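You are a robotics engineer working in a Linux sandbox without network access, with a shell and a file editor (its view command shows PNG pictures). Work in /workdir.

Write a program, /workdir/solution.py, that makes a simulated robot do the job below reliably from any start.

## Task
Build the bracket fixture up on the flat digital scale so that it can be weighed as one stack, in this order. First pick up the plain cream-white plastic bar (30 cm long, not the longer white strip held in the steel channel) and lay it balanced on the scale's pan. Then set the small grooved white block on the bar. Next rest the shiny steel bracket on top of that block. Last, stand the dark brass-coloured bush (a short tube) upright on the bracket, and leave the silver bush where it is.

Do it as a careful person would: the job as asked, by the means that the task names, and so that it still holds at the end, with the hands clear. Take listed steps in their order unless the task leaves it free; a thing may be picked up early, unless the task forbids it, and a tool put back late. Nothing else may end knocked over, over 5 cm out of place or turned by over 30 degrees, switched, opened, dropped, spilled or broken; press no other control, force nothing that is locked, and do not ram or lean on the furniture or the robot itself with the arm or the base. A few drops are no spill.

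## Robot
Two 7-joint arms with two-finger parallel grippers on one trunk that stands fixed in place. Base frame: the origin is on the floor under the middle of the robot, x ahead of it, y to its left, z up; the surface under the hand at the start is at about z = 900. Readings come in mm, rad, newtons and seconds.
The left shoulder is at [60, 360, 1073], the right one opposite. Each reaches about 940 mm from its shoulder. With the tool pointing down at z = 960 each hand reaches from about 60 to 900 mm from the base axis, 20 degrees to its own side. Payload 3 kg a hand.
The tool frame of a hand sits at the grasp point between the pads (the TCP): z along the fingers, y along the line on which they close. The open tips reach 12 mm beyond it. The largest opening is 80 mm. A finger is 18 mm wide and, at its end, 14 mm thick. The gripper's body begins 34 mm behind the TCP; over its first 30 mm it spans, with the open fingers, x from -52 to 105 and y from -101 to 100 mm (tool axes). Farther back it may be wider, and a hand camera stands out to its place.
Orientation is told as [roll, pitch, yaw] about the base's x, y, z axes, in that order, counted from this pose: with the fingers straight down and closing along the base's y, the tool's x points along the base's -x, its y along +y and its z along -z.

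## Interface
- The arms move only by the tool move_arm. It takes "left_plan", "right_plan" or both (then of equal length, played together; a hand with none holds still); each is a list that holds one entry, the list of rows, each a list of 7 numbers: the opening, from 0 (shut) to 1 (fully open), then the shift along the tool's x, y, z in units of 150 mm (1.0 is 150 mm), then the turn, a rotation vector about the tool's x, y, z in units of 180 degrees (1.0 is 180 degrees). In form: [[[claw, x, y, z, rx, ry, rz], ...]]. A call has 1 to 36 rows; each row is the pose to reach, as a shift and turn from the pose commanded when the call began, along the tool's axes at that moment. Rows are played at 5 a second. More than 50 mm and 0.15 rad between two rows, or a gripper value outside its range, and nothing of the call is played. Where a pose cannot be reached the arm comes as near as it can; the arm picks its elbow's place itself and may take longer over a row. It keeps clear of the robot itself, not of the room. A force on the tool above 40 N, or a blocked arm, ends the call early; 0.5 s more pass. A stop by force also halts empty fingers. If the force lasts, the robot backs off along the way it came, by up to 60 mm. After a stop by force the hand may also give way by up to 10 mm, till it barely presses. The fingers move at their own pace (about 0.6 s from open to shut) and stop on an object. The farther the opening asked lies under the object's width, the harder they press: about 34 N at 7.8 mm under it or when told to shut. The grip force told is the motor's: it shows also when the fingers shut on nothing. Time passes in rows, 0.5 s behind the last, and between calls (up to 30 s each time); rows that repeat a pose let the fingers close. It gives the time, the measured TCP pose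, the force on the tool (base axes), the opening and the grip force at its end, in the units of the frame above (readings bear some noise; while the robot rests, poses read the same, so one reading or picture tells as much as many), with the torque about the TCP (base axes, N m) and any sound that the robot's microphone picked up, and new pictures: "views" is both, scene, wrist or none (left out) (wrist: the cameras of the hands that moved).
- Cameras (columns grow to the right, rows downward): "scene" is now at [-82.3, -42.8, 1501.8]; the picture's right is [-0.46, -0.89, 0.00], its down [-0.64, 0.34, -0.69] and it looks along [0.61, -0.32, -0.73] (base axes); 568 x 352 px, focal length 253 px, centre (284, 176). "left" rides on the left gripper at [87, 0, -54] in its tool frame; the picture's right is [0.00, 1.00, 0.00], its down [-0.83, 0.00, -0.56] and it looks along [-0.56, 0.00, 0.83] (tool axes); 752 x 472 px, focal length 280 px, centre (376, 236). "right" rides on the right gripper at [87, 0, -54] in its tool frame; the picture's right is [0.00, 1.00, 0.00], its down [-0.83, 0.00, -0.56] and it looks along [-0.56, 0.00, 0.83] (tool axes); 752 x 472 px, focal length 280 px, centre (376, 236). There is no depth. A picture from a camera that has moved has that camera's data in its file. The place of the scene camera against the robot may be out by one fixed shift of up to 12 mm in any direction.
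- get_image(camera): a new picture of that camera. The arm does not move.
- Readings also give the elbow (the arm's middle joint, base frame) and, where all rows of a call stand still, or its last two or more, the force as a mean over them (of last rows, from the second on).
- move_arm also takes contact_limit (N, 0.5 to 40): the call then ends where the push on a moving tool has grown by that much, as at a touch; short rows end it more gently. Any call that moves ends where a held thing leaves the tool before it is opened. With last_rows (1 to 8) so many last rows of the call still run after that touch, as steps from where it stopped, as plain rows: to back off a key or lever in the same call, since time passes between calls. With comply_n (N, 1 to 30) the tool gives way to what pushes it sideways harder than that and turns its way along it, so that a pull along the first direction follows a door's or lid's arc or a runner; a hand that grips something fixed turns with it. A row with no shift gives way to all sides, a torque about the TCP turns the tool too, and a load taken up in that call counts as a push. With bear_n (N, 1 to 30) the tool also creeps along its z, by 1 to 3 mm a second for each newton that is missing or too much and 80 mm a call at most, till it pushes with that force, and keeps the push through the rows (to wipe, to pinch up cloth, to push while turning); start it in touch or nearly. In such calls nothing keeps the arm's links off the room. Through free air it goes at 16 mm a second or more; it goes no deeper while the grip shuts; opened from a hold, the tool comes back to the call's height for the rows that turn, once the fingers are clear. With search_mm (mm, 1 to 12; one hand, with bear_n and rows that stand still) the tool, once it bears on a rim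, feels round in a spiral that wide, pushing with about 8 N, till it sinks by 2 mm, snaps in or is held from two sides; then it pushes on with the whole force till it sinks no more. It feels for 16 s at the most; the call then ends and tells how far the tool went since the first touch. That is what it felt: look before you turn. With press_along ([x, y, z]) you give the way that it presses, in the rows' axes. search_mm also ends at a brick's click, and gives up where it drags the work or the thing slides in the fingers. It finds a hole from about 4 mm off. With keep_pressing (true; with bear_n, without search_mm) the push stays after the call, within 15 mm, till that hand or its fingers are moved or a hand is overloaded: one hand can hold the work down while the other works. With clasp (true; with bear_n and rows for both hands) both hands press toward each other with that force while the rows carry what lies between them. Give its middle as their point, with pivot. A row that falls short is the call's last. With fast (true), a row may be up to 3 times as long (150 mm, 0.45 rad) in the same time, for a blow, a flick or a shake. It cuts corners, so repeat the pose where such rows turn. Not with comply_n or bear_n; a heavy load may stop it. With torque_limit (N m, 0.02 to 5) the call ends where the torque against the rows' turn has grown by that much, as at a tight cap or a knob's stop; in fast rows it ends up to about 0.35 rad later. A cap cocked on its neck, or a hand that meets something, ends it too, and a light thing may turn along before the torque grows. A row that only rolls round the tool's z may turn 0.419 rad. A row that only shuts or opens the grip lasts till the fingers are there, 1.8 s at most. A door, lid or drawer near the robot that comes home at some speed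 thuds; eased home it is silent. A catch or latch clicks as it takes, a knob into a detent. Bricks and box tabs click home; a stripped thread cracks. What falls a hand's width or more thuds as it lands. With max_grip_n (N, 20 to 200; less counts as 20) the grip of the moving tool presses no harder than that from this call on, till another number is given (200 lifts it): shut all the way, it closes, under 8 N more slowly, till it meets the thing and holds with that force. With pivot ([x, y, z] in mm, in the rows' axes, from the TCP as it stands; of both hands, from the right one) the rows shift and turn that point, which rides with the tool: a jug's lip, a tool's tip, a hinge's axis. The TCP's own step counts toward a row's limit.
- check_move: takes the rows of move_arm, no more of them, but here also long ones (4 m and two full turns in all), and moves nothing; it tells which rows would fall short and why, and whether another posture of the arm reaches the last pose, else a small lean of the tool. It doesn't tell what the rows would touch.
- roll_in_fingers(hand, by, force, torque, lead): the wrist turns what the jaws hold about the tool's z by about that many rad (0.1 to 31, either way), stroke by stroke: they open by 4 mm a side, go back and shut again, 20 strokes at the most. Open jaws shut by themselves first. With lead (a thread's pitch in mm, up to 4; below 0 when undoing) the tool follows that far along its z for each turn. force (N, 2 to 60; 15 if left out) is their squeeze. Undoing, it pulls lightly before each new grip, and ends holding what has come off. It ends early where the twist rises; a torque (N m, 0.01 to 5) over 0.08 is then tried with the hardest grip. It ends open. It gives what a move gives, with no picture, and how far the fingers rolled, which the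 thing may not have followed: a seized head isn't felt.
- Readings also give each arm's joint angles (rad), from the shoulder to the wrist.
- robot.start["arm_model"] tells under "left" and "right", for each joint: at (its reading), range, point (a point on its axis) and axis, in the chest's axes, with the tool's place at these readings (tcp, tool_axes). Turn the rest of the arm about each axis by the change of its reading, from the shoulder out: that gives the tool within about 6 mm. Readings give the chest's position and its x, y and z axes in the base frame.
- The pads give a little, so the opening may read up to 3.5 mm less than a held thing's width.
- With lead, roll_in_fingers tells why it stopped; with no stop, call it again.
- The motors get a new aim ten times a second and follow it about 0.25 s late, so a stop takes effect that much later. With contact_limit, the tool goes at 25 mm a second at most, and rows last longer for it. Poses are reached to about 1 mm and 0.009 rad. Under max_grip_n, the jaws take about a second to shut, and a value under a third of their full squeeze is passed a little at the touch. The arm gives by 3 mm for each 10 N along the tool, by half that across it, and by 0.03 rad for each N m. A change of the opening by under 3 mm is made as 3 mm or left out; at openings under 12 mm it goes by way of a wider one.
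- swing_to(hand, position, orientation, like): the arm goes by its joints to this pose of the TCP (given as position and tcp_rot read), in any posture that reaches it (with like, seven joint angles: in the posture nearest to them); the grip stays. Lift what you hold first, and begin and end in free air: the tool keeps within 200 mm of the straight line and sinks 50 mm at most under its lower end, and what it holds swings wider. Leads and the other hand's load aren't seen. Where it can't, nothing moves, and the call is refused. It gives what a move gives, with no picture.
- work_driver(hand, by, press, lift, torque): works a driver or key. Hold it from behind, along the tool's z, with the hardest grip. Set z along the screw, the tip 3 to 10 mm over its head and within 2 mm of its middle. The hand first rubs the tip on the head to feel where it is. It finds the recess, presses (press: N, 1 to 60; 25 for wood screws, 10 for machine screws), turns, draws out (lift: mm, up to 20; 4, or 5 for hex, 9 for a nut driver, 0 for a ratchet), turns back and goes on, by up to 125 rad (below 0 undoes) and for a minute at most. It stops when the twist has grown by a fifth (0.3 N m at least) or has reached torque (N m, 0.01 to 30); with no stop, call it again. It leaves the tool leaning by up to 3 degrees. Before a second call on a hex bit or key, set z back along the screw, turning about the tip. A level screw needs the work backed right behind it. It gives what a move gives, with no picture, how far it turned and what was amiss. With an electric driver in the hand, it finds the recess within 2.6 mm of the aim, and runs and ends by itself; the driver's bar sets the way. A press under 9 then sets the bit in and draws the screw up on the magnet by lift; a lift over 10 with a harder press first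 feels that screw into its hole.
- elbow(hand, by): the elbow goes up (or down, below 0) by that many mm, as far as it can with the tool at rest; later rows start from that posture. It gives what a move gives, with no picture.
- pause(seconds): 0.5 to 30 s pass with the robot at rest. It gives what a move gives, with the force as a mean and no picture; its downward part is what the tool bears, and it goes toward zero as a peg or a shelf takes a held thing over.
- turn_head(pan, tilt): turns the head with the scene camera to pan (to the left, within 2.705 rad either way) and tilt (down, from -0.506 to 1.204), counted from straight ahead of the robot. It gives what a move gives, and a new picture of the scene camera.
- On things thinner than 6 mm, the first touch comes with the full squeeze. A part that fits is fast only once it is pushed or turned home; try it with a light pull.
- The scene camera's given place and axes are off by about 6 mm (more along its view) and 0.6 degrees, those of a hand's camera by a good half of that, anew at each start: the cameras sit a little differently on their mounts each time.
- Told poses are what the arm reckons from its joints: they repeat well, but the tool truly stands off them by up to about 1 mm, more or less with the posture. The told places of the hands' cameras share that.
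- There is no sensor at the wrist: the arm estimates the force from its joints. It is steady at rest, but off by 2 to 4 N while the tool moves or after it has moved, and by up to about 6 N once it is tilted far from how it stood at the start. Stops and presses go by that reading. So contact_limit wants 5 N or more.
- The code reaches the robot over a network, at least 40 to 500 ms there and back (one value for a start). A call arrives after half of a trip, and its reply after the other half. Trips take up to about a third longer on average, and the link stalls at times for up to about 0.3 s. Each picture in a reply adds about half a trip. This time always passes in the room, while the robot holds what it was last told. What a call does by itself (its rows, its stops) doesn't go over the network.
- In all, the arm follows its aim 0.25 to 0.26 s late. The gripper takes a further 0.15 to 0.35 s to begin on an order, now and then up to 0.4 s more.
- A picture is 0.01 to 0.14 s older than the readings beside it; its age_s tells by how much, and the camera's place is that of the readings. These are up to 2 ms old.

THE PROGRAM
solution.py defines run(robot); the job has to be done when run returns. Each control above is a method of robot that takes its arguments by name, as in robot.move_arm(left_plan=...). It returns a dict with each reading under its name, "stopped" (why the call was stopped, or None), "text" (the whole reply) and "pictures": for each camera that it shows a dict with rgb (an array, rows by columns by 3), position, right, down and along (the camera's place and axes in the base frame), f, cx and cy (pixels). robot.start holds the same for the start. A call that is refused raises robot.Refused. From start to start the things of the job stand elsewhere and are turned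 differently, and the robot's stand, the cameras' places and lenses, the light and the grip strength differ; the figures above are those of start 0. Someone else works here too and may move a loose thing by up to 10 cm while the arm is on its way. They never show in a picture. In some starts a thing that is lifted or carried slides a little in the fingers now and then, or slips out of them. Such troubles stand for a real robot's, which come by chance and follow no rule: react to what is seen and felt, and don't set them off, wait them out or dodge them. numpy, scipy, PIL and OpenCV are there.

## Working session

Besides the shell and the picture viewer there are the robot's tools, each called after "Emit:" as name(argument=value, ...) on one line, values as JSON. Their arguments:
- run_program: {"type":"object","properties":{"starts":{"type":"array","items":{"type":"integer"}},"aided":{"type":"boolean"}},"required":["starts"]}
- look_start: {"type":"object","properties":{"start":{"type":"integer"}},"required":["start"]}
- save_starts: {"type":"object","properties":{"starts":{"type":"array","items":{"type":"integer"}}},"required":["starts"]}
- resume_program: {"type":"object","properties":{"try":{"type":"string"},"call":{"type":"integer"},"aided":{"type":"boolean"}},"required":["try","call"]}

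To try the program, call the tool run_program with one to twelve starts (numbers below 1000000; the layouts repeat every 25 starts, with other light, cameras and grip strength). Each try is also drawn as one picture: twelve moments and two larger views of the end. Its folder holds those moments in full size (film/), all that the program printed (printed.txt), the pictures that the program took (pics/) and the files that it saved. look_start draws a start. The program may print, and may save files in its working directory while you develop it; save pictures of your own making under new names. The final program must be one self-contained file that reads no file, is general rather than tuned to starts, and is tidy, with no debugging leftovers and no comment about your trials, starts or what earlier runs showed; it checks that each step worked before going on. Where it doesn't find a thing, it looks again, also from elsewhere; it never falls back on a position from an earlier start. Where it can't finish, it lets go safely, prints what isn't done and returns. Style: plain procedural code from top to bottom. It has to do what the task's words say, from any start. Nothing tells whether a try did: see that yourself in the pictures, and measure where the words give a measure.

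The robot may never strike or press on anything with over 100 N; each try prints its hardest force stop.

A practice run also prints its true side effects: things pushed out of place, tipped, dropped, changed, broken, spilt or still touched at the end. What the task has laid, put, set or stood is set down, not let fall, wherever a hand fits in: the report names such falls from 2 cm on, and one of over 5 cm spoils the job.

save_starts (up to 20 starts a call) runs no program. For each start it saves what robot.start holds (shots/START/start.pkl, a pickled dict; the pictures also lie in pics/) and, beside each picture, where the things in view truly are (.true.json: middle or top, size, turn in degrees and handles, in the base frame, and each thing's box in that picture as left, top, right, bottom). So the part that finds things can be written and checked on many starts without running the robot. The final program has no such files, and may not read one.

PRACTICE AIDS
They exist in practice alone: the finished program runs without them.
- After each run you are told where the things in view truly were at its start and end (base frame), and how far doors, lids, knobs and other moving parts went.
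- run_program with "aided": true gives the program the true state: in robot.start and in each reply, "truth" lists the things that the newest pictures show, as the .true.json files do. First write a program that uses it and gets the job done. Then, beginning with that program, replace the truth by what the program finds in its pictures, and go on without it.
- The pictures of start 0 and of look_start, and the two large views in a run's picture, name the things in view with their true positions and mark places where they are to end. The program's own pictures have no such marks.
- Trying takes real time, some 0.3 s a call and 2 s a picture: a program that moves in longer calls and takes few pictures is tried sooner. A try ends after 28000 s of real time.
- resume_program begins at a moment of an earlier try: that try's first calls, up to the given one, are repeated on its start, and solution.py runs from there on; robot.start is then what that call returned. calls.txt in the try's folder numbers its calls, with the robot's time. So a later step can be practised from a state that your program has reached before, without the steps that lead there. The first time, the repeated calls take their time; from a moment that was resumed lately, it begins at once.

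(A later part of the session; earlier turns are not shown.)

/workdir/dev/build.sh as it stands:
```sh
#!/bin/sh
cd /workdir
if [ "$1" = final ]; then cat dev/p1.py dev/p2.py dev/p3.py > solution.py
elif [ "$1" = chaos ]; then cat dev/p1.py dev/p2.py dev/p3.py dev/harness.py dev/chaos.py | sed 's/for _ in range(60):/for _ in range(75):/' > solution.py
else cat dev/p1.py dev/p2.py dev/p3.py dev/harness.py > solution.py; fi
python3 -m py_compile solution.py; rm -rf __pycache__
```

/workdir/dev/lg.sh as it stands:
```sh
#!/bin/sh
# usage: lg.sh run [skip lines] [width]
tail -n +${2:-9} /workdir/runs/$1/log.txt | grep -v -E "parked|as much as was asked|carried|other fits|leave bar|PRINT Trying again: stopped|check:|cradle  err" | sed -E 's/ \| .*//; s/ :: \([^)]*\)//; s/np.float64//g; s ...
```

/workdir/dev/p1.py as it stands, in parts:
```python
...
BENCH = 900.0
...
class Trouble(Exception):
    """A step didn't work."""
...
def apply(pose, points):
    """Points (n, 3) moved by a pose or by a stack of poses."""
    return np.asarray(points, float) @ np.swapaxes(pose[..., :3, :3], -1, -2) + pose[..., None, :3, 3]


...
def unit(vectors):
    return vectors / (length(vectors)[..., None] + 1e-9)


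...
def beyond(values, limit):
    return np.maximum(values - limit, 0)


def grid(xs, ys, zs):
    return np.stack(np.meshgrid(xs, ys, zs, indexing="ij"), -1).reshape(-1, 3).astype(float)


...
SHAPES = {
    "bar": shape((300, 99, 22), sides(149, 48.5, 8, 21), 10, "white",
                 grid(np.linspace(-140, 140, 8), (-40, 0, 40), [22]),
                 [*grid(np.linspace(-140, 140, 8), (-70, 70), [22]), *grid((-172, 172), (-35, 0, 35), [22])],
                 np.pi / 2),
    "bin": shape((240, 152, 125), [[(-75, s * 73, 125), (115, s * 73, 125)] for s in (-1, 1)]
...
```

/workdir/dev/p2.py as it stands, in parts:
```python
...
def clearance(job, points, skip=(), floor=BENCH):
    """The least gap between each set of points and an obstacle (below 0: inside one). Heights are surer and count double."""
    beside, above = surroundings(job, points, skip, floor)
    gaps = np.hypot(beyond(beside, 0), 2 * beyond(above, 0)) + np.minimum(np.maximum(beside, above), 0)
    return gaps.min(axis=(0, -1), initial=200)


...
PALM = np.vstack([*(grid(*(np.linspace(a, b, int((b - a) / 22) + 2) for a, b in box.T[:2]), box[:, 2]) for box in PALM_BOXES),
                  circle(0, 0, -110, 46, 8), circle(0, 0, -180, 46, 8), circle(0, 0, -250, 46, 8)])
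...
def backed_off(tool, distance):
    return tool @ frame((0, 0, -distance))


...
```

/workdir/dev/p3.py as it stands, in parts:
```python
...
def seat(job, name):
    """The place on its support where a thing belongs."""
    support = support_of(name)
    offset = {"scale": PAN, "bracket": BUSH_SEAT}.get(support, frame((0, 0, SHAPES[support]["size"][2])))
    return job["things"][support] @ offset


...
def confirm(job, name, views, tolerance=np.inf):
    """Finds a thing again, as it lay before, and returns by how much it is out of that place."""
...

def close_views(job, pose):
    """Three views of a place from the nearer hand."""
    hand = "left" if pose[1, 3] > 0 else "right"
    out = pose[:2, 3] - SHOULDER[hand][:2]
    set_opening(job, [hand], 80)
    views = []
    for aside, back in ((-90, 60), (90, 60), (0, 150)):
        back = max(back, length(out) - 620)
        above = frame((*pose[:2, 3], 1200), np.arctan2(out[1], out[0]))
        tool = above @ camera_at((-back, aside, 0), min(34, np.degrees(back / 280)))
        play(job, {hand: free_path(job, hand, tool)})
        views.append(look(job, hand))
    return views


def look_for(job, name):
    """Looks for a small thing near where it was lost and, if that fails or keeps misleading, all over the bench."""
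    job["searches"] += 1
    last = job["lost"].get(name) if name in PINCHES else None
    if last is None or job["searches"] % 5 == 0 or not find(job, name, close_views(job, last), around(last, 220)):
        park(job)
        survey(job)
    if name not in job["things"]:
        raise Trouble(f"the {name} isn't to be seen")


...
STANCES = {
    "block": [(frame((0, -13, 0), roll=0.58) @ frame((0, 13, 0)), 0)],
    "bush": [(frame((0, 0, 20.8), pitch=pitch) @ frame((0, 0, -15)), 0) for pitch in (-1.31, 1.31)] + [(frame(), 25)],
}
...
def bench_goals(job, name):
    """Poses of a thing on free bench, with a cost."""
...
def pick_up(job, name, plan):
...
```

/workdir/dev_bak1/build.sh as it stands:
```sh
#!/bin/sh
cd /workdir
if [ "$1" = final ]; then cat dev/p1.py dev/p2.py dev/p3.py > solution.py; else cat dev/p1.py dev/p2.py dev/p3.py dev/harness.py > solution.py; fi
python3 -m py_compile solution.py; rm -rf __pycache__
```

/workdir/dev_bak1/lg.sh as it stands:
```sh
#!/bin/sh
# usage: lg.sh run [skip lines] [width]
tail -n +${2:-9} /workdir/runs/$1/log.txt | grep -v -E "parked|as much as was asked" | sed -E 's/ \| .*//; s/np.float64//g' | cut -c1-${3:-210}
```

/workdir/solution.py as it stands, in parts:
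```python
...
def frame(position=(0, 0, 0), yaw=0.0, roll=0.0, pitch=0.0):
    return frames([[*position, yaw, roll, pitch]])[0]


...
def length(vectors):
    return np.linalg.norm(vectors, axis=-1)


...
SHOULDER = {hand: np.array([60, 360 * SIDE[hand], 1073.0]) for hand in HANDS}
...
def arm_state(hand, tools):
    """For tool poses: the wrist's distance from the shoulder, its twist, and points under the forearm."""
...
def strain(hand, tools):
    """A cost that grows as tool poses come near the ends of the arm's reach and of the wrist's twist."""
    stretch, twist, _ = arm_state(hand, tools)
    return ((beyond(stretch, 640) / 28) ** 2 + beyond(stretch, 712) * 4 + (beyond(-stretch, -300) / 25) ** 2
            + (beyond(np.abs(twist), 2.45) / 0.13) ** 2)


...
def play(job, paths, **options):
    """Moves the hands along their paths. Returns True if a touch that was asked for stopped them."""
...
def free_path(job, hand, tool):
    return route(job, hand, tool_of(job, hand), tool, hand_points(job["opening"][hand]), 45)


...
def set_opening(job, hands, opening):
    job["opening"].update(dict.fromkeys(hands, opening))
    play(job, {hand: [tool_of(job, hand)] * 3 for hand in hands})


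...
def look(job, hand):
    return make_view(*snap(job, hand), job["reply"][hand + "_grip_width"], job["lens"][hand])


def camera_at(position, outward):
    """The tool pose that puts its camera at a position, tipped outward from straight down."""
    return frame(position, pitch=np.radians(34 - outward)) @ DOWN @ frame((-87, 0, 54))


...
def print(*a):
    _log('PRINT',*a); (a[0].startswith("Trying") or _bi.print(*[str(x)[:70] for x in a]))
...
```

```bash
cd /workdir && sed -n 301,600p dev/p3.py; cat dev/harness.py; cat dev/chaos.py
```

```text
    for _ in range(3):
        carry_bar_over(job, goal, bar[2, 3] + 55)
        if confirm(job, "scale", hide_things(job, [look(job, hand) for hand in HANDS], ["bar", "bin"])) < 12:
            break
        goal = choose_bar_goal(job, job["things"]["bar"], kept)["goal"]

    carry_bar(job, raised(goal, 50), 25)
    if carry_bar(job, raised(goal, 8), 5, contact_limit=12):
        raise Trouble("something is in the way over the pan")
    leave_bar(job)
    job["things"]["bar"], job["stirred"] = goal, True


# ---------------------------------------------------------------- the things that one hand takes

# Where a thing is pinched: the point between the fingertips, the width there, the opening, and a handicap.
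PINCHES = {
    "block": [((x, 0, 3), 60, 80, abs(x) / 12) for x in (0, -18, 18, -34, 34)]
    + [((0, y, 16.5), 18, 28, 9) for y in (-21, 21)],
    "bracket": [((16, 0.5, 8), 64, 80, 0), ((11, 32, 13), 2, 26, 5), ((20, -31, 9), 2, 26, 5)],
    "bush": [((0, 0, 13), 30, 54, 0)],
}
TOPPLED_BLOCK_PINCHES = [((x, 0, 38), 26, 48, abs(x) / 12) for x in (0, -25, 25)]
# How a toppled thing is tilted as it is set down, so that it rights itself when let go, and a handicap.
STANCES = {
    "block": [(frame((0, -13, 0), roll=0.58) @ frame((0, 13, 0)), 0)],
    "bush": [(frame((0, 0, 20.8), pitch=pitch) @ frame((0, 0, -15)), 0) for pitch in (-1.31, 1.31)] + [(frame(), 25)],
}
CARRY_MARGIN = 28


def grips(job, name):
    """For each pinch: its width and opening, then tool poses in the thing's frame as they come and once they
    hold, and their handicaps. The jaws may come askew to a thing that leans sideways, and right it as they shut."""
    pose, form, level = job["things"][name], job["forms"][name], stands_level(job, name)
    if form is TOPPLED["bush"]:
        for width, tools in ((30, [frame(yaw=yaw) @ frame((-5, 0, 17), pitch=-0.35) for yaw in (0, np.pi)]),
                             (35, [frame((0, 0, 17), yaw) for yaw in (-np.pi / 2, np.pi / 2)])):
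            yield width, width + 20, tools @ DOWN, tools @ DOWN, np.zeros(2)
        return
    skews = [0] if tilt(pose) < 0.12 else np.linspace(0, np.clip(-np.arcsin(pose[2, 1]), -0.5, 0.5), 4)
    yaws = np.linspace(0, 2 * np.pi, 12 if name == "bush" else 2, endpoint=False)
    for (x, y, z), width, opening, handicap in PINCHES[name] if form is SHAPES[name] else TOPPLED_BLOCK_PINCHES:
        middle = frame((x, y, 15))
        for skew in skews if opening - width > 15 else [0]:
            yaw, lean, higher = grid(yaws, np.radians(np.arange(-24, 49, 6)), [0] if level else (0, 5, 10)).T
            heights = z + higher + 12 * np.cos(lean) + 9 * np.abs(np.sin(lean))
            holds = frames(np.column_stack(np.broadcast_arrays(x, y, heights, yaw, 0, lean))) @ DOWN
            comes = middle @ frame(roll=skew) @ inverse(middle) @ holds
            edges = apply(inverse(comes), form["points"])[:, :, None]
            fit = length(beyond(np.maximum(PALM_BOXES[:, 0] - edges, edges - PALM_BOXES[:, 1]), 0)).min((1, 2)) > 5
            handicaps = handicap + 4 * (lean ** 2 + tilt(pose @ comes @ DOWN) ** 2) + 15 * skew ** 2 + higher / 3
            if fit.any():
                yield width, opening, comes[fit], holds[fit], handicaps[fit]


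def reach_cost(job, name, hand, tools, opening, floor):
    """The cost of tool poses at a thing and on the way to it; between the bracket's walls the jaws must lie along it."""
    skip, across = [name], 0
    if name == "bush" and "bracket" in job["things"] and floor > BENCH + 50:
        skip, across = [name, "bracket"], (tools[..., :3, 1] @ job["things"]["bracket"][:3, 1] / 0.2) ** 2
    return across + np.maximum(*(pose_cost(job, hand, backed_off(tools, distance), opening, skip, floor)
                                 for distance in (0, 70)))


def stack_goals(job, name):
    """Poses of a thing on its seat, with a cost: the bracket must leave a hand room for the bush."""
    turns = np.radians(np.arange(0, 360, 15))
    goals = seat(job, name) @ frames([[0, 0, 0, turn, 0, 0] for turn in turns])
    costs = 0.5 * np.abs(np.sin(turns)) * (name == "block")
    if name == "bracket":
        later = np.array([goals @ BUSH_SEAT @ frame((0, 0, 25), yaw) @ DOWN for yaw in (-np.pi / 2, np.pi / 2)])
        costs = np.min([pose_cost(job, hand, later, 44, [name], goals[0, 2, 3]) for hand in HANDS], (0, 1))
    return goals, costs


def bench_goals(job, name):
    """Poses of a thing on free bench, with a cost."""
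    spots = grid(np.arange(420, 740, 40), np.arange(-200, 520, 40), [BENCH])
    costs = (beyond(SHAPES[name]["size"][0] / 2 + 95, clearance(job, spots[:, None], [name])) / 8
             + beyond(280, length(spots - seat(job, "bar")[:3, 3])) / 8
             + length(spots - job["things"][name][:3, 3]) / 150)
    stances = [(frame(), 0)] if job["forms"][name] is SHAPES[name] else STANCES[name]
    goals = [(frame(spots[k], yaw) @ stance, costs[k] + handicap) for k in np.argsort(costs)[:5]
             for yaw in np.radians(np.arange(0, 360, 30)) for stance, handicap in stances]
    return np.array([goal for goal, _ in goals]), np.array([cost for _, cost in goals])


def carry_path(job, name, hand, grip, start, goal):
    """From a tool pose that holds a thing to just over the thing's goal."""
    size = job["forms"][name]["size"]
    load = apply(inverse(grip), grid(*(np.linspace(-s / 2, s / 2, int(s / 12) + 2) for s in size[:2]), (0, size[2])))
    body = np.vstack([hand_points(size[1]), load])
    first, last = raised(start, CARRY_MARGIN), raised(goal @ grip, CARRY_MARGIN)
    return [*line(hand, [start, first], 25)[:-1], *route(job, hand, first, last, body, CARRY_MARGIN - 1, [name], 25)]


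def choose_transfer(job, name, goals, goal_costs):
    """The roomiest hand, grip and goal that the arm can really reach."""
    pose, picks, plans = job["things"][name], [], []
    for width, opening, comes, holds, handicaps in grips(job, name):
        for hand in HANDS:
            costs = handicaps + reach_cost(job, name, hand, pose @ comes, opening, corners(job, name)[:, 2].min())
            costs += sum(15 * np.exp(-length(apply(pose @ comes, PALM) - failed).mean(1) / 30) for failed in job["failed"])
            picks += [{"cost": cost, "hand": hand, "come": come, "hold": hold, "width": width, "opening": opening}
                      for cost, come, hold in zip(costs, comes, holds)]
    floor = apply(goals, job["forms"][name]["corners"])[..., 2].min()
    for pick in sorted(picks, key=lambda pick: pick["cost"])[:60]:
        hand, tools = pick["hand"], goals @ pick["hold"]
        twist = arm_state(hand, tools)[1] - arm_state(hand, pose @ pick["come"])[1]
        costs = (pick["cost"] + goal_costs + 0.3 * np.abs(twist)
                 + reach_cost(job, name, hand, tools, min(80, pick["width"] + 16), floor))
        plans += [{**pick, "cost": costs[k], "goal": goals[k]} for k in np.argsort(costs)[:2]]
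    for plan in sorted(plans, key=lambda plan: plan["cost"])[:50]:
        hand, first, last = plan["hand"], pose @ plan["come"], plan["goal"] @ plan["hold"]
        if reachable(job, {hand: [*free_path(job, hand, backed_off(first, 70)),
                                  *carry_path(job, name, hand, plan["hold"], first, plan["goal"]), last, backed_off(last, 70)]}):
            return plan
    raise Trouble(f"no hand can take the {name} to its place")


def pick_up(job, name, plan):
    hand = plan["hand"]
    job["opening"][hand] = plan["opening"]
    job["failed"].append(apply(job["things"][name] @ plan["come"], PALM))
    play(job, {hand: free_path(job, hand, backed_off(job["things"][name] @ plan["come"], 70))})
    confirm(job, name, [look(job, hand)], 15)
    tool, job["stirred"] = job["things"][name] @ plan["come"], True
    move(job, hand, backed_off(tool, 55))
    if move(job, hand, tool, step=5, contact_limit=7):
        raise Trouble(f"the hand met something on its way to the {name}")
    set_opening(job, [hand], 0)
    width = job["reply"][hand + "_grip_width"]
    if width < 1 or (abs(width - plan["width"]) > 7 and stands_level(job, name)):
        job["opening"][hand] = plan["opening"]
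        raise Trouble(f"the grip on the {name} missed")
    job["failed"].pop()
    job["dropped"].discard(name)
    job["held"] = hand, name, plan["hold"]


def check_hold(job):
    """Sees how the held thing sits in the fingers now."""
    hand, name, grip = job["held"]
    view, form = look(job, hand), job["forms"][name]
    tool = view["tool"]
    pose, edge, _ = refine([view], form, tool @ inverse(grip), (4, 1, 3, 0.03, 0.08, 0.04), tool[:3, :3], 0.018)
    if edge > form["needs"][0]:
        job["held"] = hand, name, inverse(pose) @ tool


def lower(job, hand, depth):
    """Lowers a hand until it bears on something; a touch counts only if it is felt twice."""
    bottom, last = raised(tool_of(job, hand), -depth), np.inf
    while move(job, hand, bottom, step=2 if depth < 50 else 4, contact_limit=6):
        height = tool_of(job, hand)[2, 3]
        if last - height < 2:
            return True
        last = height
    return False


def release(job):
    hand, name, grip = job["held"]
    job["things"][name] = tool_of(job, hand) @ inverse(grip)
    job["held"] = None
    set_opening(job, [hand], min(80, job["reply"][hand + "_grip_width"] + 16))
    move(job, hand, backed_off(tool_of(job, hand), 70), step=10)


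def put_down(job, goal):
    hand, name, grip = job["held"]
    play(job, {hand: carry_path(job, name, hand, grip, tool_of(job, hand), goal)})
    check_hold(job)
    tool = goal @ job["held"][2]
    move(job, hand, raised(tool, CARRY_MARGIN), step=8)
    if not lower(job, hand, CARRY_MARGIN + 12):
        raise Trouble(f"nothing bears the {name}")
    release(job)
    job["things"][name] = goal


def set_aside(job, name):
    plan = choose_transfer(job, name, *bench_goals(job, name))
    pick_up(job, name, plan)
    put_down(job, plan["goal"])
    lose(job, name)


def make_room(job, name, plan, replan):
    """Sets aside a thing that is due later, if the plan for this one is much better without it there."""
    for other in STACK[STACK.index(name) + 1:]:
        if plan["cost"] > 11 and other in job["things"]:
            rest = {key: pose for key, pose in job["things"].items() if key != other}
            if replan({**job, "things": rest})["cost"] < plan["cost"] - 9:
                set_aside(job, other)
                return True
    return False


def stack_up(job, name):
    plan = choose_transfer(job, name, *stack_goals(job, name))
    if not make_room(job, name, plan, lambda trial: choose_transfer(trial, name, *stack_goals(trial, name))):
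        pick_up(job, name, plan)
        put_down(job, plan["goal"])


# ---------------------------------------------------------------- the job

def let_go(job):
    """After a step that failed: sets down what is still held, and draws the hands back."""
    if job["cradle"]:
        rest = job["bar's rest"]
        carry_bar_over(job, job["things"]["bar"], rest[2, 3] + 55)
        carry_bar_over(job, rest, rest[2, 3] + 55)
        carry_bar(job, raised(rest, 8), 5, contact_limit=12)
        leave_bar(job)
        lose(job, "bar")
    if job["held"]:
        hand, name, _ = job["held"]
        set_opening(job, [hand], 0)
        if job["reply"][hand + "_grip_width"] > 1:
            lower(job, hand, tool_of(job, hand)[2, 3] - BENCH)
        release(job)
        lose(job, name)
        job["dropped"].add(name)
    for hand in HANDS:
        tool = tool_of(job, hand)
        if tool[2, 3] < BENCH + 140:
            set_opening(job, [hand], job["opening"][hand])
            move(job, hand, backed_off(tool, 50), step=10)


def recover(job):
    for _ in range(3):
        try:
            let_go(job)
            park(job)
            return
        except (Trouble, job["robot"].Refused) as trouble:
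            print("While letting go:", trouble)


def uppermost(job, name):
    """The thing itself or, if later things of the job lie on it, the last of those."""
    for other in STACK[STACK.index(name) + 1:]:
        place = job["things"].get(other, frame())[:3, 3]
        if place[2] > job["things"][name][2, 3] + 1 and beside_thing(job, name, place[None])[0] < 0:
            name = other
    return name


def take_step(job, name):
    """Does what is needed next to get a thing onto the stack."""
    if name not in job["things"]:
        look_for(job, name)
    elif uppermost(job, name) != name or not stands_level(job, name):
        set_aside(job, uppermost(job, name))
    elif name == "bar":
        lay_bar(job)
    else:
        stack_up(job, name)


def run(robot):
    job = {"robot": robot, "reply": robot.start, "opening": dict.fromkeys(HANDS, 80), "held": None, "cradle": None,
           "lens": None, "surveys": 0, "searches": 0, "things": {}, "forms": dict(SHAPES), "clutter": [],
           "lost": {}, "dropped": set(), "failed": [], "stirred": False}
    for _ in range(60):
        to_do = [name for name in STACK if not in_place(job, name)]
        try:
            if job["lost"]:
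                look_for(job, next(iter(job["lost"])))
            elif job["stirred"]:
                review(job)
            elif to_do:
                take_step(job, to_do[0])
            else:
                print("The stack stands on the scale.")
                return
            park(job)
        except (Trouble, robot.Refused) as trouble:
            print("Trying again:", trouble)
            recover(job)
    print("Not done:", ", ".join(name for name in STACK[1:] if not in_place(job, name)) or "the last check of the stack")


# ==== DEV HARNESS
import pickle as _pk, time as _time, traceback as _tb, builtins as _bi
_TN={'bar':'white bar','bin':'parts bin','scale':'parts scale','block':'white nest block','bush':'brass bush','silver bush':'steel bush','bracket':'steel bracket'}
_D={'truth':{},'t':0,'n':0,'rec':[],'J':[],'t0':_time.time()}
_LOG=open('log.txt','w')
def _log(*a):
    _bi.print(f"[{_D['n']} {_D['t']:.0f}s]",*a,file=_LOG,flush=True)
def print(*a):
    _log('PRINT',*a); (a[0].startswith("Trying") or _bi.print(*[str(x)[:70] for x in a]))
def _ps(p): return f"({p[0,3]:.1f},{p[1,3]:.1f},{p[2,3]:.1f} y{np.degrees(heading(p)):.0f} t{np.degrees(tilt(p)):.0f})"
def _err(job,name,p):
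    t=_D['truth'].get(_TN[name])
    if not t: return ''
    c=apply(p,[[0,0,job['forms'][name]['size'][2]/2]])[0]
    return f" err {np.round(c-t['centre'],1)} true y{t['yaw']} t{t['tilt']} z{t['foot_top_z']}"
class _R:
    def __init__(s,r): s.r=r; s.start=r.start; s.Refused=r.Refused
    def __getattr__(s,k):
        f=getattr(s.r,k)
        def g(**kw):
            r=f(**kw); _D['n']+=1; _D['t']=r.get('time',_D['t'])
            if k in('move_arm','swing_to'): _D['J'].append({q:r[q] for q in r if q.startswith(('left','right'))})
            if r.get('pictures'): _D['truth'].update({t['name']:t for t in r.get('truth',[])})
            if k=='check_move' and 'fall short' in r['text']: _log('check:',r['text'][:150])
            if k=='move_arm' and (r['stopped'] or 'out of reach' in r['text']):
                _log('move:',(r['stopped'] or [l for l in r['text'].split('\n') if 'out of reach' in l][0])[:130],*[(r[h+'_position'],r[h+'_force'],r[h+'_grip_width']) for h in HANDS if h+'_plan' in kw])
            return r
        return g
def _wrap(name,after=None,before=None):
    f=globals()[name]
    def g(*a,**k):
        if before: before(*a,**k)
        r=f(*a,**k)
        if after: after(r,*a,**k)
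        return r
    globals()[name]=g
_D['fits']=[]
_wrap('refine',lambda r,*a,**k:_D['fits'].append((r,a[1])))
def _fits(n=3):
    F=sorted(_D['fits'],key=lambda f:-f[0][1]-.4*f[0][2]); out=[]
    for (p,e,c),form in F:
        if all(length(p[:3,3]-q[:3,3])>4 for q,_ in out): out.append((p,f"{'L' if any(form is x for x in TOPPLED.values()) else ''}{_ps(p)} {e:.2f}/{c:.2f}"))
    _D['fits'].clear(); return ' | '.join(s for _,s in out[:n])
_wrap('note_best',lambda r,job,name,*a,**k:_log('find',name,r,(_ps(job['things'][name])+_err(job,name,job['things'][name])) if r else ('true',_D['truth'].get(_TN[name],{}).get('centre')),'::',_fits()))
def _snap(r,job,hand):
    _D['rec'].append(dict(n=_D['n'],hand=hand,pic=r[0],tool=r[1],width=job['reply'][hand+'_grip_width'],truth=dict(_D['truth']),things=dict(job['things']),held=job['held'],lens=job['lens'],cradle=job['cradle'],forms={k:v is not SHAPES[k] for k,v in job['forms'].items()},lost=dict(job['lost']),clutter=job['clutter'] if len(_D['rec'])==8 else None))
_wrap('snap',_snap)
_wrap('choose_bar_goal',lambda r,job,*a:_log('bar goal',_ps(r['goal']),[int(x>1) for x in r['spins'].values()],round(r['cost']),'pan',_ps(seat(job,'bar'))))
def _tr(r,job,name,*a):
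    T=job['things'][name]@r['come']; h=r['hand']
    _log('transfer',name,h,'cost',round(r['cost']),'grip',np.round(r['hold'][:3,3]),'lean',round(np.degrees(tilt(r['hold']@DOWN))),'skew',round(np.degrees(tilt(inverse(r['come'])@r['hold']))),'tool',_ps(T@DOWN),'goal',_ps(r['goal']),'s',round(arm_state(h,T)[0]),'clear',round(clearance(job,outline(h,T,hand_points(r['opening'])),[name],corners(job,name)[:,2].min())))
_wrap('choose_transfer',_tr)
def _hb(job): _D['g']=job['held'][2]; _D['fits'].clear()
def _ha(r,job):
    hand,name,g=job['held']; t=tool_of(job,hand); d=_D['g']@inverse(g)
    _log('hold',name,'w',job['reply'][hand+'_grip_width'],'change',_ps(d),'nominal',_err(job,name,t@inverse(_D['g'])),'fit',_err(job,name,t@inverse(g)).split(' true')[0],'::',_fits(1))
_wrap('check_hold',_ha,_hb)
_wrap('release',None,lambda job:_log('release',job['held'][1],_ps(tool_of(job,job['held'][0])@inverse(job['held'][2])),job['reply'][job['held'][0]+'_force']))
_wrap('leave_bar',None,lambda job:_log('leave bar',*[(job['reply'][h+'_position'],job['reply'][h+'_force']) for h in HANDS]))
_wrap('set_opening',lambda r,job,hands,o:o==0 and _log('shut',job['reply'][hands[0]+'_grip_width']))
def _pk2(r,job):
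    m=str([(np.round(job['reply'][h+'_joint angles'],1).tolist(),np.round(job['reply'][h+'_elbow']).tolist()) for h in HANDS])
    if m!=_D.get('pk'): _log('parked',m)
    _D['pk']=m
_wrap('park',_pk2)
_wrap('look',lambda r,job,hand:job['cradle'] and hand=='right' and _log('cradle',_err(job,'bar',job['things']['bar']),[job['reply'][h+'_force'] for h in HANDS]))
_wrap('carry_bar',lambda r,job,*a,**k:_log('carried',round(sum(job['reply'][h+'_force'][2] for h in HANDS),1)))
_run=run
def run(robot):
    try: _run(_R(robot))
    except BaseException:
        _log(_tb.format_exc()); raise
    finally:
        _log('end, real',round(_time.time()-_D['t0']))
        _pk.dump(_D['J'],open('J.pkl','wb'))
        _pk.dump(_D['rec'],open('rec.pkl','wb'))

# ==== CHAOS (dev only): lets things fall on the way, to exercise the recoveries
_CH={'block':2,'bracket':3,'bush':5}; _CR=np.random.default_rng()
_pd=put_down
def put_down(job,goal):
    hand,name,grip=job['held']
    if job['forms'][name] is TOPPLED['bush']:
        _log('UPEND top dir',np.round(job['things'][name][:3,:3]@goal[2,:3],2),'at',_ps(job['things'][name]))
    if _CH[name]>0 and goal[2,3]>935 and tilt(goal)<.2:
        _CH[name]-=1
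        P=np.array(carry_path(job,name,hand,grip,tool_of(job,hand),goal)); C=(P@inverse(grip))[:,:3,3]
        d=np.minimum(beside_thing(job,'bar',C),beside_thing(job,'scale',C)+5)
        ok=np.nonzero((d<35)&(d>(-20 if name=='block' else -45))&(np.arange(len(d))>1)&(np.arange(len(d))<34))[0]
        if len(ok):
            k=_CR.choice(ok); w=job['reply'][hand+'_grip_width']
            rows=plans_for(job,{hand:list(P[:k+2])+[P[min(k+1,len(P)-1)]]})
            for r in rows[hand+'_plan'][0][k-1:]: r[0]=min(80,w+9)/80
            job['reply']=job['robot'].move_arm(**rows,views='none'); job['opening'][hand]=min(80,w+9)
            _log('CHAOS drop',name,_ps(P[k]@inverse(grip)),'d',round(d[k]),'dir',np.round(unit(C[k]-C[k-1]),1),'was',_D['truth'][_TN[name]]['tilt'])
            move(job,hand,raised(tool_of(job,hand),40))
            raise Trouble('chaos')
    return _pd(job,goal)
```

```bash
cd /workdir && cat dev/ev.py | head -40; cat dev/lc.sh; dev/lc.sh 018_start11 30 60 | cut -c1-260 | head -30; grep -h "transfer" runs/01[0278]_start*/log.txt | awk '{for(i=1;i<=NF;i++) if($i=="cost") c=$(i+1); print $4, c, $NF}' | sort -k2 -n | awk '{printf "%s:%s/%s ", substr($1,1,3),$2,$3} END{print ""}' | fold -w 200
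```

```text
# event summary of runs: drops, what was found next, troubles
import sys,re
for run in sys.argv[1:]:
    print('==',run); wait=None; out=[]
    for l in open(f'runs/{run}/log.txt'):
        m=re.match(r'\[(\d+) \d+s\] (.*)',l)
        if not m: out.append(l.strip()[:100]); continue
        n,t=m.groups(); t=re.sub(r'(\d)\.\d([], )])',r'\1\2',t)
        if t.startswith('CHAOS'): wait=t.split()[2]; out.append(f"\n{n} drop {wait}"+(' '+re.search(r'\(.*?\)',t)[0].split(' ')[0]+' '+t.split('dir')[1] if wait=='bush' else ''))
        elif t.startswith('UPEND'): out.append(t.split(' at')[0]); wait='bush'
        elif 'PRINT' in t and 'chaos' not in t:
            out.append(f"\n{n} ! "+('SLIP' if 'left the tool' in t else t[6:].replace('Trying again: ','')[:60])); 
            if 'left the tool' in t: wait='*'
        elif t.startswith('find') and wait and wait in('*',t.split()[1]):
            if ' True ' in t:
                e=re.search(r'err \[(.*?)\]',t); tt=re.search(r'true y\S+ (t\d+)',t)
                err=round(sum(float(x)**2 for x in e[1].split())**.5) if e else -1
                out.append(f"-> {t.split()[1] if wait=='*' else ''}{re.search(r'[(].*?[)]',t)[0]} {tt and tt[1]}"+(f" ERR{err}" if err>5 else '')); wait=None
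            else: out.append('notfound')
        elif t.startswith('hold'):
            e=re.search(r'nominal +err \[(.*?)\]',t)
            if e and max(abs(float(x)) for x in e[1].split())>5: out.append(f'\n{n} slid {t.split()[1]} {e[1]}')
    print(re.sub(' +',' ',' '.join(out)))
#!/bin/sh
# compact log: lc.sh run first_n last_n
dev/lg.sh $1 1 400 | awk -v a=$2 -v b=${3:-9999} '$1>=a && $1<=b' | grep -v -E "shut|^[0-9]+ release|PRINT Trying again: chaos" | uniq -f1 | sed -E 's/ tool .*clear/ clear/; s/true y/y/; s/PRINT Trying again:/!/' | cut -c1-${4:-135}
43 find bar True (430,-112,918 y165 t0) err [-0 1 0. ] y-15 t90 z[918, 940] 0.75/0.89
45 transfer block left cost 0 grip [ 0. 0. 15.] lean 0 skew 0 clear 200
47 find block True (643,224,900 y87 t0) err [ 2 -0. 0. ] y87 t0 z[900, 926] 0.39/0.68
47 ! the block isn't where it was
58 find block True (643,225,900 y87 t0) err [2 1 0. ] y87 t0 z[900, 926] 0.59/0.91
60 transfer block left cost 1 grip [ 0. 0. 16.] lean 6 skew 0 clear 134
blo:0/112 blo:0/114 blo:0/114 blo:0/152 blo:0/200 blo:0/200 blo:0/200 blo:0/200 blo:0/200 blo:0/24 blo:0/24 blo:0/28 blo:0/30 blo:0/42 blo:0/43 blo:0/45 blo:0/45 blo:0/52 blo:0/53 blo:0/53 blo:0/54 bl
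o:0/64 blo:0/64 blo:0/65 blo:0/67 blo:0/68 blo:0/71 blo:0/72 blo:0/82 blo:0/96 blo:0/97 bra:0/100 bra:0/100 bra:0/103 bra:0/111 bra:0/113 bra:0/116 bra:0/127 bra:0/130 bra:0/18 bra:0/19 bra:0/20 bra:0
/21 bra:0/32 bra:0/32 bra:0/35 bra:0/36 bra:0/37 bra:0/41 bra:0/46 bra:0/56 bra:0/57 bra:0/58 bra:0/70 bra:0/70 bra:0/83 bra:0/93 bra:0/94 bra:0/94 bra:0/99 bus:0/-19 bus:0/-19 bus:0/103 bus:0/110 bus
:0/117 bus:0/160 bus:0/22 bus:0/22 bus:0/24 bus:0/25 bus:0/26 bus:0/41 bus:0/53 bus:0/55 bus:0/60 bus:0/63 bus:0/75 bus:0/75 bus:0/76 bus:0/77 bus:0/81 bus:0/88 bus:0/91 bus:0/94 bus:0/94 bus:0/98 bus
:0/98 bus:0/99 blo:1/134 blo:1/19 blo:1/29 blo:1/60 bra:1/22 bra:1/33 bra:1/34 bra:1/38 bus:1/126 bus:1/18 bus:1/20 bus:1/24 bus:1/27 bus:1/28 bus:1/33 bus:1/34 bus:1/36 bus:1/47 bus:1/49 bus:1/50 bus
:1/56 bus:1/85 blo:2/16 blo:2/19 blo:2/24 blo:2/24 blo:2/35 blo:2/44 bra:2/21 bra:2/21 bra:2/25 bra:2/36 bus:2/14 bus:2/16 bus:2/18 bus:2/18 bus:2/18 bus:2/30 bus:2/51 blo:3/15 blo:3/18 blo:3/21 blo:3
/75 bra:3/20 bra:3/21 bra:3/22 bra:3/23 bra:3/27 bra:3/60 bus:3/11 bus:3/15 bus:3/16 blo:4/12 blo:4/12 blo:4/15 blo:4/16 blo:4/17 blo:4/17 bra:4/19 bus:4/90 blo:5/117 blo:5/143 blo:5/144 blo:5/16 blo:
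5/16 bra:5/19 bra:5/26 bra:5/30 bra:5/30 bra:5/31 bra:5/50 blo:6/12 blo:6/14 bra:6/12 bra:6/13 bra:6/14 bra:6/16 bus:6/6 bus:6/7 blo:7/17 blo:7/7 bra:7/26 bra:7/36 bus:7/7 blo:8/11 bra:8/10 blo:9/25 b
lo:9/25 blo:9/30 bra:9/10 blo:10/25 blo:10/28 blo:10/32 blo:10/33 blo:10/8 blo:11/12 blo:11/7 bra:12/10 blo:13/16 blo:13/16 blo:13/16 bra:13/3 bra:13/3 bra:13/3 bra:13/3 blo:14/20 blo:14/20 blo:14/20 
blo:14/32 blo:14/32 blo:14/32 blo:15/10 blo:15/10 blo:15/10 bra:15/2 bra:15/2 bra:15/2 bra:15/2 bus:15/4 bus:16/30 bus:16/50 blo:17/23 blo:17/23 blo:17/23 bus:18/2 blo:19/22 bra:19/6 blo:21.0/ blo:21.
0/ blo:21.0/ blo:21.0/ blo:21.0/ blo:21.0/ blo:21.0/ blo:21.0/ blo:21.0/ blo:21.0/ bra:22.0/ blo:23/23 bra:23/-1 bra:23/-1 bra:23/0 bra:23/0 blo:25/7 bus:25/-2 bra:26/-3 bra:26/-3 bus:26/23 bus:27/32 
bra:28/4 blo:29.0/ bra:29/-5 bra:29/-5 bra:29/3 bus:30/-4 bus:32.0/ blo:33/3 blo:33/3 blo:33/3 bus:33/-9 blo:36/-6 blo:36/-6 blo:36/-6 blo:36/-6 blo:36/-6 blo:36/-6 blo:36/-6 blo:36/-6 blo:36/-6 blo:3
6/-6 blo:36/-6 blo:36/-6 blo:37/-6 blo:37/-6 blo:37/-6 bus:39.0/ bra:40/-5 bus:43.0/ bra:44/-9 bra:45/-9 blo:51/27 bus:57.0/ bra:58/-11 bra:58/-11 bra:63.0/ bra:63.0/ bra:63/-15 bra:65/-13 blo:66.0/ b
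lo:66.0/ blo:66.0/ blo:66.0/ bra:69.0/ blo:70.0/ bra:70/-10 bus:72.0/ bra:73/-28 bra:75/-17 bra:75/-20 bus:76.0/ blo:78.0/ bus:79.0/ bra:82/-10 blo:83.0/ bra:84/-18 blo:85.0/ bus:86.0/ blo:87.0/ bra:8
7/-23 blo:88.0/ bra:88.0/ bra:88/-17 blo:90.0/ bra:91/-28 bra:92/-13 bra:94.0/ bra:94.0/ bra:95/-20 bra:96.0/ bra:96/-31 bra:98/-26 blo:100.0/ blo:100.0/ blo:100.0/ blo:100.0/ bra:100.0/ bra:100.0/ br
a:100.0/ bra:100.0/ bus:100.0/ bus:100.0/ bus:100.0/ bus:100.0/ bra:102/-26 bra:105/-18 bra:105/-36 bra:109/-9 bra:110/-33 blo:111.0/ blo:111.0/ bra:112/-14 bra:114/-19 bra:126.0/ blo:129.0/ bra:133.0
/ bus:140.0/ bus:151.0/ bus:155.0/ bra:171.0/ blo:188.0/ bra:198.0/ bra:198.0/ blo:200.0/ blo:200.0/ bra:200.0/ bus:200.0/ bus:200.0/ 
```

```bash
cd /workdir && grep -H "UPEND" runs/*/log.txt | cut -c1-140
```

```text
runs/018_start12/log.txt:[387 848s] UPEND top dir [0.95 0.18 0.26] at (571.0,209.0,918.0 y11 t0)
runs/018_start12/log.txt:[478 1038s] UPEND top dir [ 0.61 -0.75  0.26] at (594.7,162.7,900.0 y-51 t0)
runs/018_start13/log.txt:[403 1049s] UPEND top dir [0.96 0.14 0.26] at (638.8,205.0,900.0 y8 t0)
runs/018_start13/log.txt:[553 1349s] UPEND top dir [0. 0. 1.] at (662.7,58.5,900.0 y15 t0)
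runs/018_start13/log.txt:[604 1476s] UPEND top dir [-0.97 -0.02  0.26] at (698.5,-110.1,900.0 y1 t0)
runs/018_start17/log.txt:[594 1395s] UPEND top dir [0. 0. 1.] at (620.7,123.7,900.0 y-10 t0)
runs/018_start17/log.txt:[626 1460s] UPEND top dir [0.97 0.01 0.26] at (620.3,310.6,900.0 y1 t0)
runs/018_start17/log.txt:[688 1586s] UPEND top dir [0.42 0.87 0.26] at (541.0,235.4,900.0 y64 t0)
runs/018_start17/log.txt:[756 1720s] UPEND top dir [0.3  0.92 0.26] at (484.4,196.2,940.0 y72 t0)
runs/018_start17/log.txt:[784 1775s] UPEND top dir [-0.07  0.96  0.26] at (547.8,248.2,900.0 y-86 t0)
runs/018_start18/log.txt:[407 894s] UPEND top dir [0.93 0.26 0.26] at (438.1,12.3,900.0 y15 t0)
runs/018_start18/log.txt:[439 958s] UPEND top dir [-0.89 -0.38  0.26] at (451.5,38.3,900.0 y23 t0)
runs/018_start18/log.txt:[499 1086s] UPEND top dir [0.16 0.95 0.26] at (391.9,-19.8,900.0 y81 t0)
runs/018_start18/log.txt:[531 1151s] UPEND top dir [0.21 0.94 0.26] at (389.2,-21.8,900.0 y77 t0)
runs/018_start18/log.txt:[599 1284s] UPEND top dir [-0.16  0.95  0.26] at (479.3,-37.8,900.0 y-80 t0)
runs/018_start18/log.txt:[631 1349s] UPEND top dir [0.19 0.95 0.26] at (433.4,75.2,900.0 y79 t0)
runs/018_start6/log.txt:[466 1137s] UPEND top dir [-0.58  0.77  0.26] at (487.7,115.3,900.0 y-53 t0)
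runs/018_start6/log.txt:[592 1424s] UPEND top dir [0.13 0.96 0.26] at (518.2,22.5,918.0 y-97 t0)
runs/018_start6/log.txt:[656 1570s] UPEND top dir [0.97 0.04 0.26] at (610.0,134.6,900.0 y3 t0)
```

```bash
cd /workdir && grep "find block" runs/018_start11/log.txt | head -3 | cut -c1-200; ls runs | tail -12; ls runs/018_start11
```

```text
[16 20s] find block True (700.7,300.2,900.0 y-91 t0) err [1.7 3.2 0. ] true y89.0 t0 z[900.0, 926.0] :: (700.7,300.2,900.0 y-91 t0) 0.51/0.95 | (743.3,300.0,900.0 y-92 t0) 0.32/0.26 | (315.4,-136.6,90
[47 121s] find block True (643.3,224.0,900.0 y87 t0) err [ 2.3 -0.   0. ] true y87.0 t0 z[900.0, 926.0] :: (643.3,224.0,900.0 y87 t0) 0.39/0.68 | (664.4,238.5,900.0 y-94 t0) 0.22/0.38 | (685.3,221.0,9
[58 142s] find block True (643.3,225.8,900.0 y87 t0) err [2.3 1.8 0. ] true y87.0 t0 z[900.0, 926.0] :: (644.1,225.8,900.2 y-93 t2) 0.59/0.91 | L(624.2,223.9,900.0 y87 t0) 0.29/0.65 | L(638.0,224.5,90
017_start10
017_start4
017_start5
017_start6
017_start7
017_start8
018_start11
018_start12
018_start13
018_start17
018_start18
018_start6
J.pkl
calls.txt
film
film.png
log.txt
pics
printed.txt
rec.pkl
solution.py
```

```bash
cd /workdir && mkdir -p dev_bak3 && cp dev/p?.py dev_bak3/ && python3 - <<'EOF'
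import re
s=open('dev/p3.py').read()
old=s[s.index('def close_views'):s.index('def look_for')]
new='''def close_views(job, pose):
    """Three views of a place from the nearer hand."""
    hand = "left" if pose[1, 3] > 0 else "right"
    out = pose[:2, 3] - SHOULDER[hand][:2]
    above = frame((*pose[:2, 3], 1200), np.arctan2(out[1], out[0]))
    set_opening(job, [hand], 80)
    views = []
    for aside, nearest in ((-90, 60), (90, 60), (0, 150)):
        backs = np.arange(nearest, 500, 10)
        tools = above @ [camera_at((-back, aside, 0), min(34, np.degrees(back / 280))) for back in backs]
        play(job, {hand: free_path(job, hand, tools[np.argmin(strain(hand, tools) + backs / 10)])})
        views.append(look(job, hand))
    return views


'''
s=s.replace(old,new)
open('dev/p3.py','w').write(s)
EOF
dev/build.sh final && python3 - <<'EOF'
import sys; sys.path.insert(0,'/workdir'); sys.dont_write_bytecode=True
from solution import *
for p in [(700,-120),(500,-100),(450,0),(800,50),(850,300),(400,300),(350,-400),(600,600),(900,-20)]:
    pose=frame((*p,900))
    hand = "left" if pose[1, 3] > 0 else "right"
    out = pose[:2, 3] - SHOULDER[hand][:2]
    above = frame((*pose[:2, 3], 1200), np.arctan2(out[1], out[0]))
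    r=[]
    for aside, nearest in ((-90, 60), (90, 60), (0, 150)):
        backs = np.arange(nearest, 500, 10)
        tools = above @ [camera_at((-back, aside, 0), min(34, np.degrees(back / 280))) for back in backs]
        k=np.argmin(strain(hand, tools) + backs / 10)
        b=max(nearest,length(out)-620); t=above @ camera_at((-b, aside, 0), min(34, np.degrees(b / 280)))
        r.append((backs[k],round(arm_state(hand,tools[k])[0]),'old',round(b),round(arm_state(hand,t)[0])))
    print(p,r)
EOF
```

```text
(700, -120) [(np.int64(110), 669, 'old', 64, 731), (np.int64(110), 669, 'old', 64, 731), (np.int64(150), 609, 'old', 150, 609)]
(500, -100) [(np.int64(60), 580, 'old', 60, 580), (np.int64(60), 580, 'old', 60, 580), (np.int64(150), 463, 'old', 150, 463)]
(450, 0) [(np.int64(60), 597, 'old', 60, 597), (np.int64(60), 597, 'old', 60, 597), (np.int64(150), 479, 'old', 150, 479)]
(800, 50) [(np.int64(180), 687, 'old', 182, 685), (np.int64(180), 687, 'old', 182, 685), (np.int64(180), 681, 'old', 182, 679)]
(850, 300) [(np.int64(170), 687, 'old', 172, 685), (np.int64(170), 687, 'old', 172, 685), (np.int64(170), 681, 'old', 172, 679)]
(400, 300) [(np.int64(60), 441, 'old', 60, 441), (np.int64(60), 441, 'old', 60, 441), (np.int64(150), 346, 'old', 150, 346)]
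(350, -400) [(np.int64(60), 402, 'old', 60, 402), (np.int64(60), 402, 'old', 60, 402), (np.int64(150), 318, 'old', 150, 318)]
(600, 600) [(np.int64(60), 651, 'old', 60, 651), (np.int64(60), 651, 'old', 60, 651), (np.int64(150), 529, 'old', 150, 529)]
(900, -20) [(np.int64(290), 681, 'old', 286, 685), (np.int64(290), 681, 'old', 286, 685), (np.int64(280), 685, 'old', 286, 679)]
```

```bash
cd /workdir && python3 - <<'EOF'
s=open('dev/p3.py').read()
old=s[s.index('def bench_goals'):s.index('def carry_path')]
new='''def bench_goals(job, name):
    """Poses of a thing on free bench, with a cost. A toppled thing's top most likely points away from the stack."""
    pose, stack = job["things"][name], seat(job, "bar")[:3, 3]
    spots = grid(np.arange(420, 740, 40), np.arange(-200, 520, 40), [BENCH])
    costs = (beyond(SHAPES[name]["size"][0] / 2 + 95, clearance(job, spots[:, None], [name])) / 8
             + beyond(280, length(spots - stack)) / 8 + length(spots - pose[:3, 3]) / 150)
    stances = [(frame(), 0)] if job["forms"][name] is SHAPES[name] else STANCES[name]
    away = pose[:2, :3].T @ unit(pose[:2, 3] - stack[:2])
    goals = [(frame(spots[k], yaw) @ stance, costs[k] + handicap + 8 * (stance[2, :2] @ away[:2] < 0))
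             for k in np.argsort(costs)[:5] for yaw in np.radians(np.arange(0, 360, 30)) for stance, handicap in stances]
    return np.array([goal for goal, _ in goals]), np.array([cost for _, cost in goals])


'''
s=s.replace(old,new)
s=s.replace('''    for plan in sorted(plans, key=lambda plan: plan["cost"])[:50]:
''','''    for plan in sorted((plan for plan in plans if plan["cost"] < 70), key=lambda plan: plan["cost"])[:50]:
''')
old=s[s.index('def pick_up'):s.index('    confirm(job, name, [look(job, hand)], 15)')]
new='''def pick_up(job, name, plan):
    hand, tool = plan["hand"], job["things"][name] @ plan["come"]
    job["opening"][hand] = plan["opening"]
    job["failed"].append(apply(tool, PALM))
    feeling = {"contact_limit": 12} if plan["cost"] > 20 else {}
    if play(job, {hand: free_path(job, hand, backed_off(tool, 70))}, **feeling):
        raise Trouble(f"the hand met something over the {name}")
'''
s=s.replace(old,new)
open('dev/p3.py','w').write(s)
EOF
dev/build.sh
```

```text
(no output)
```

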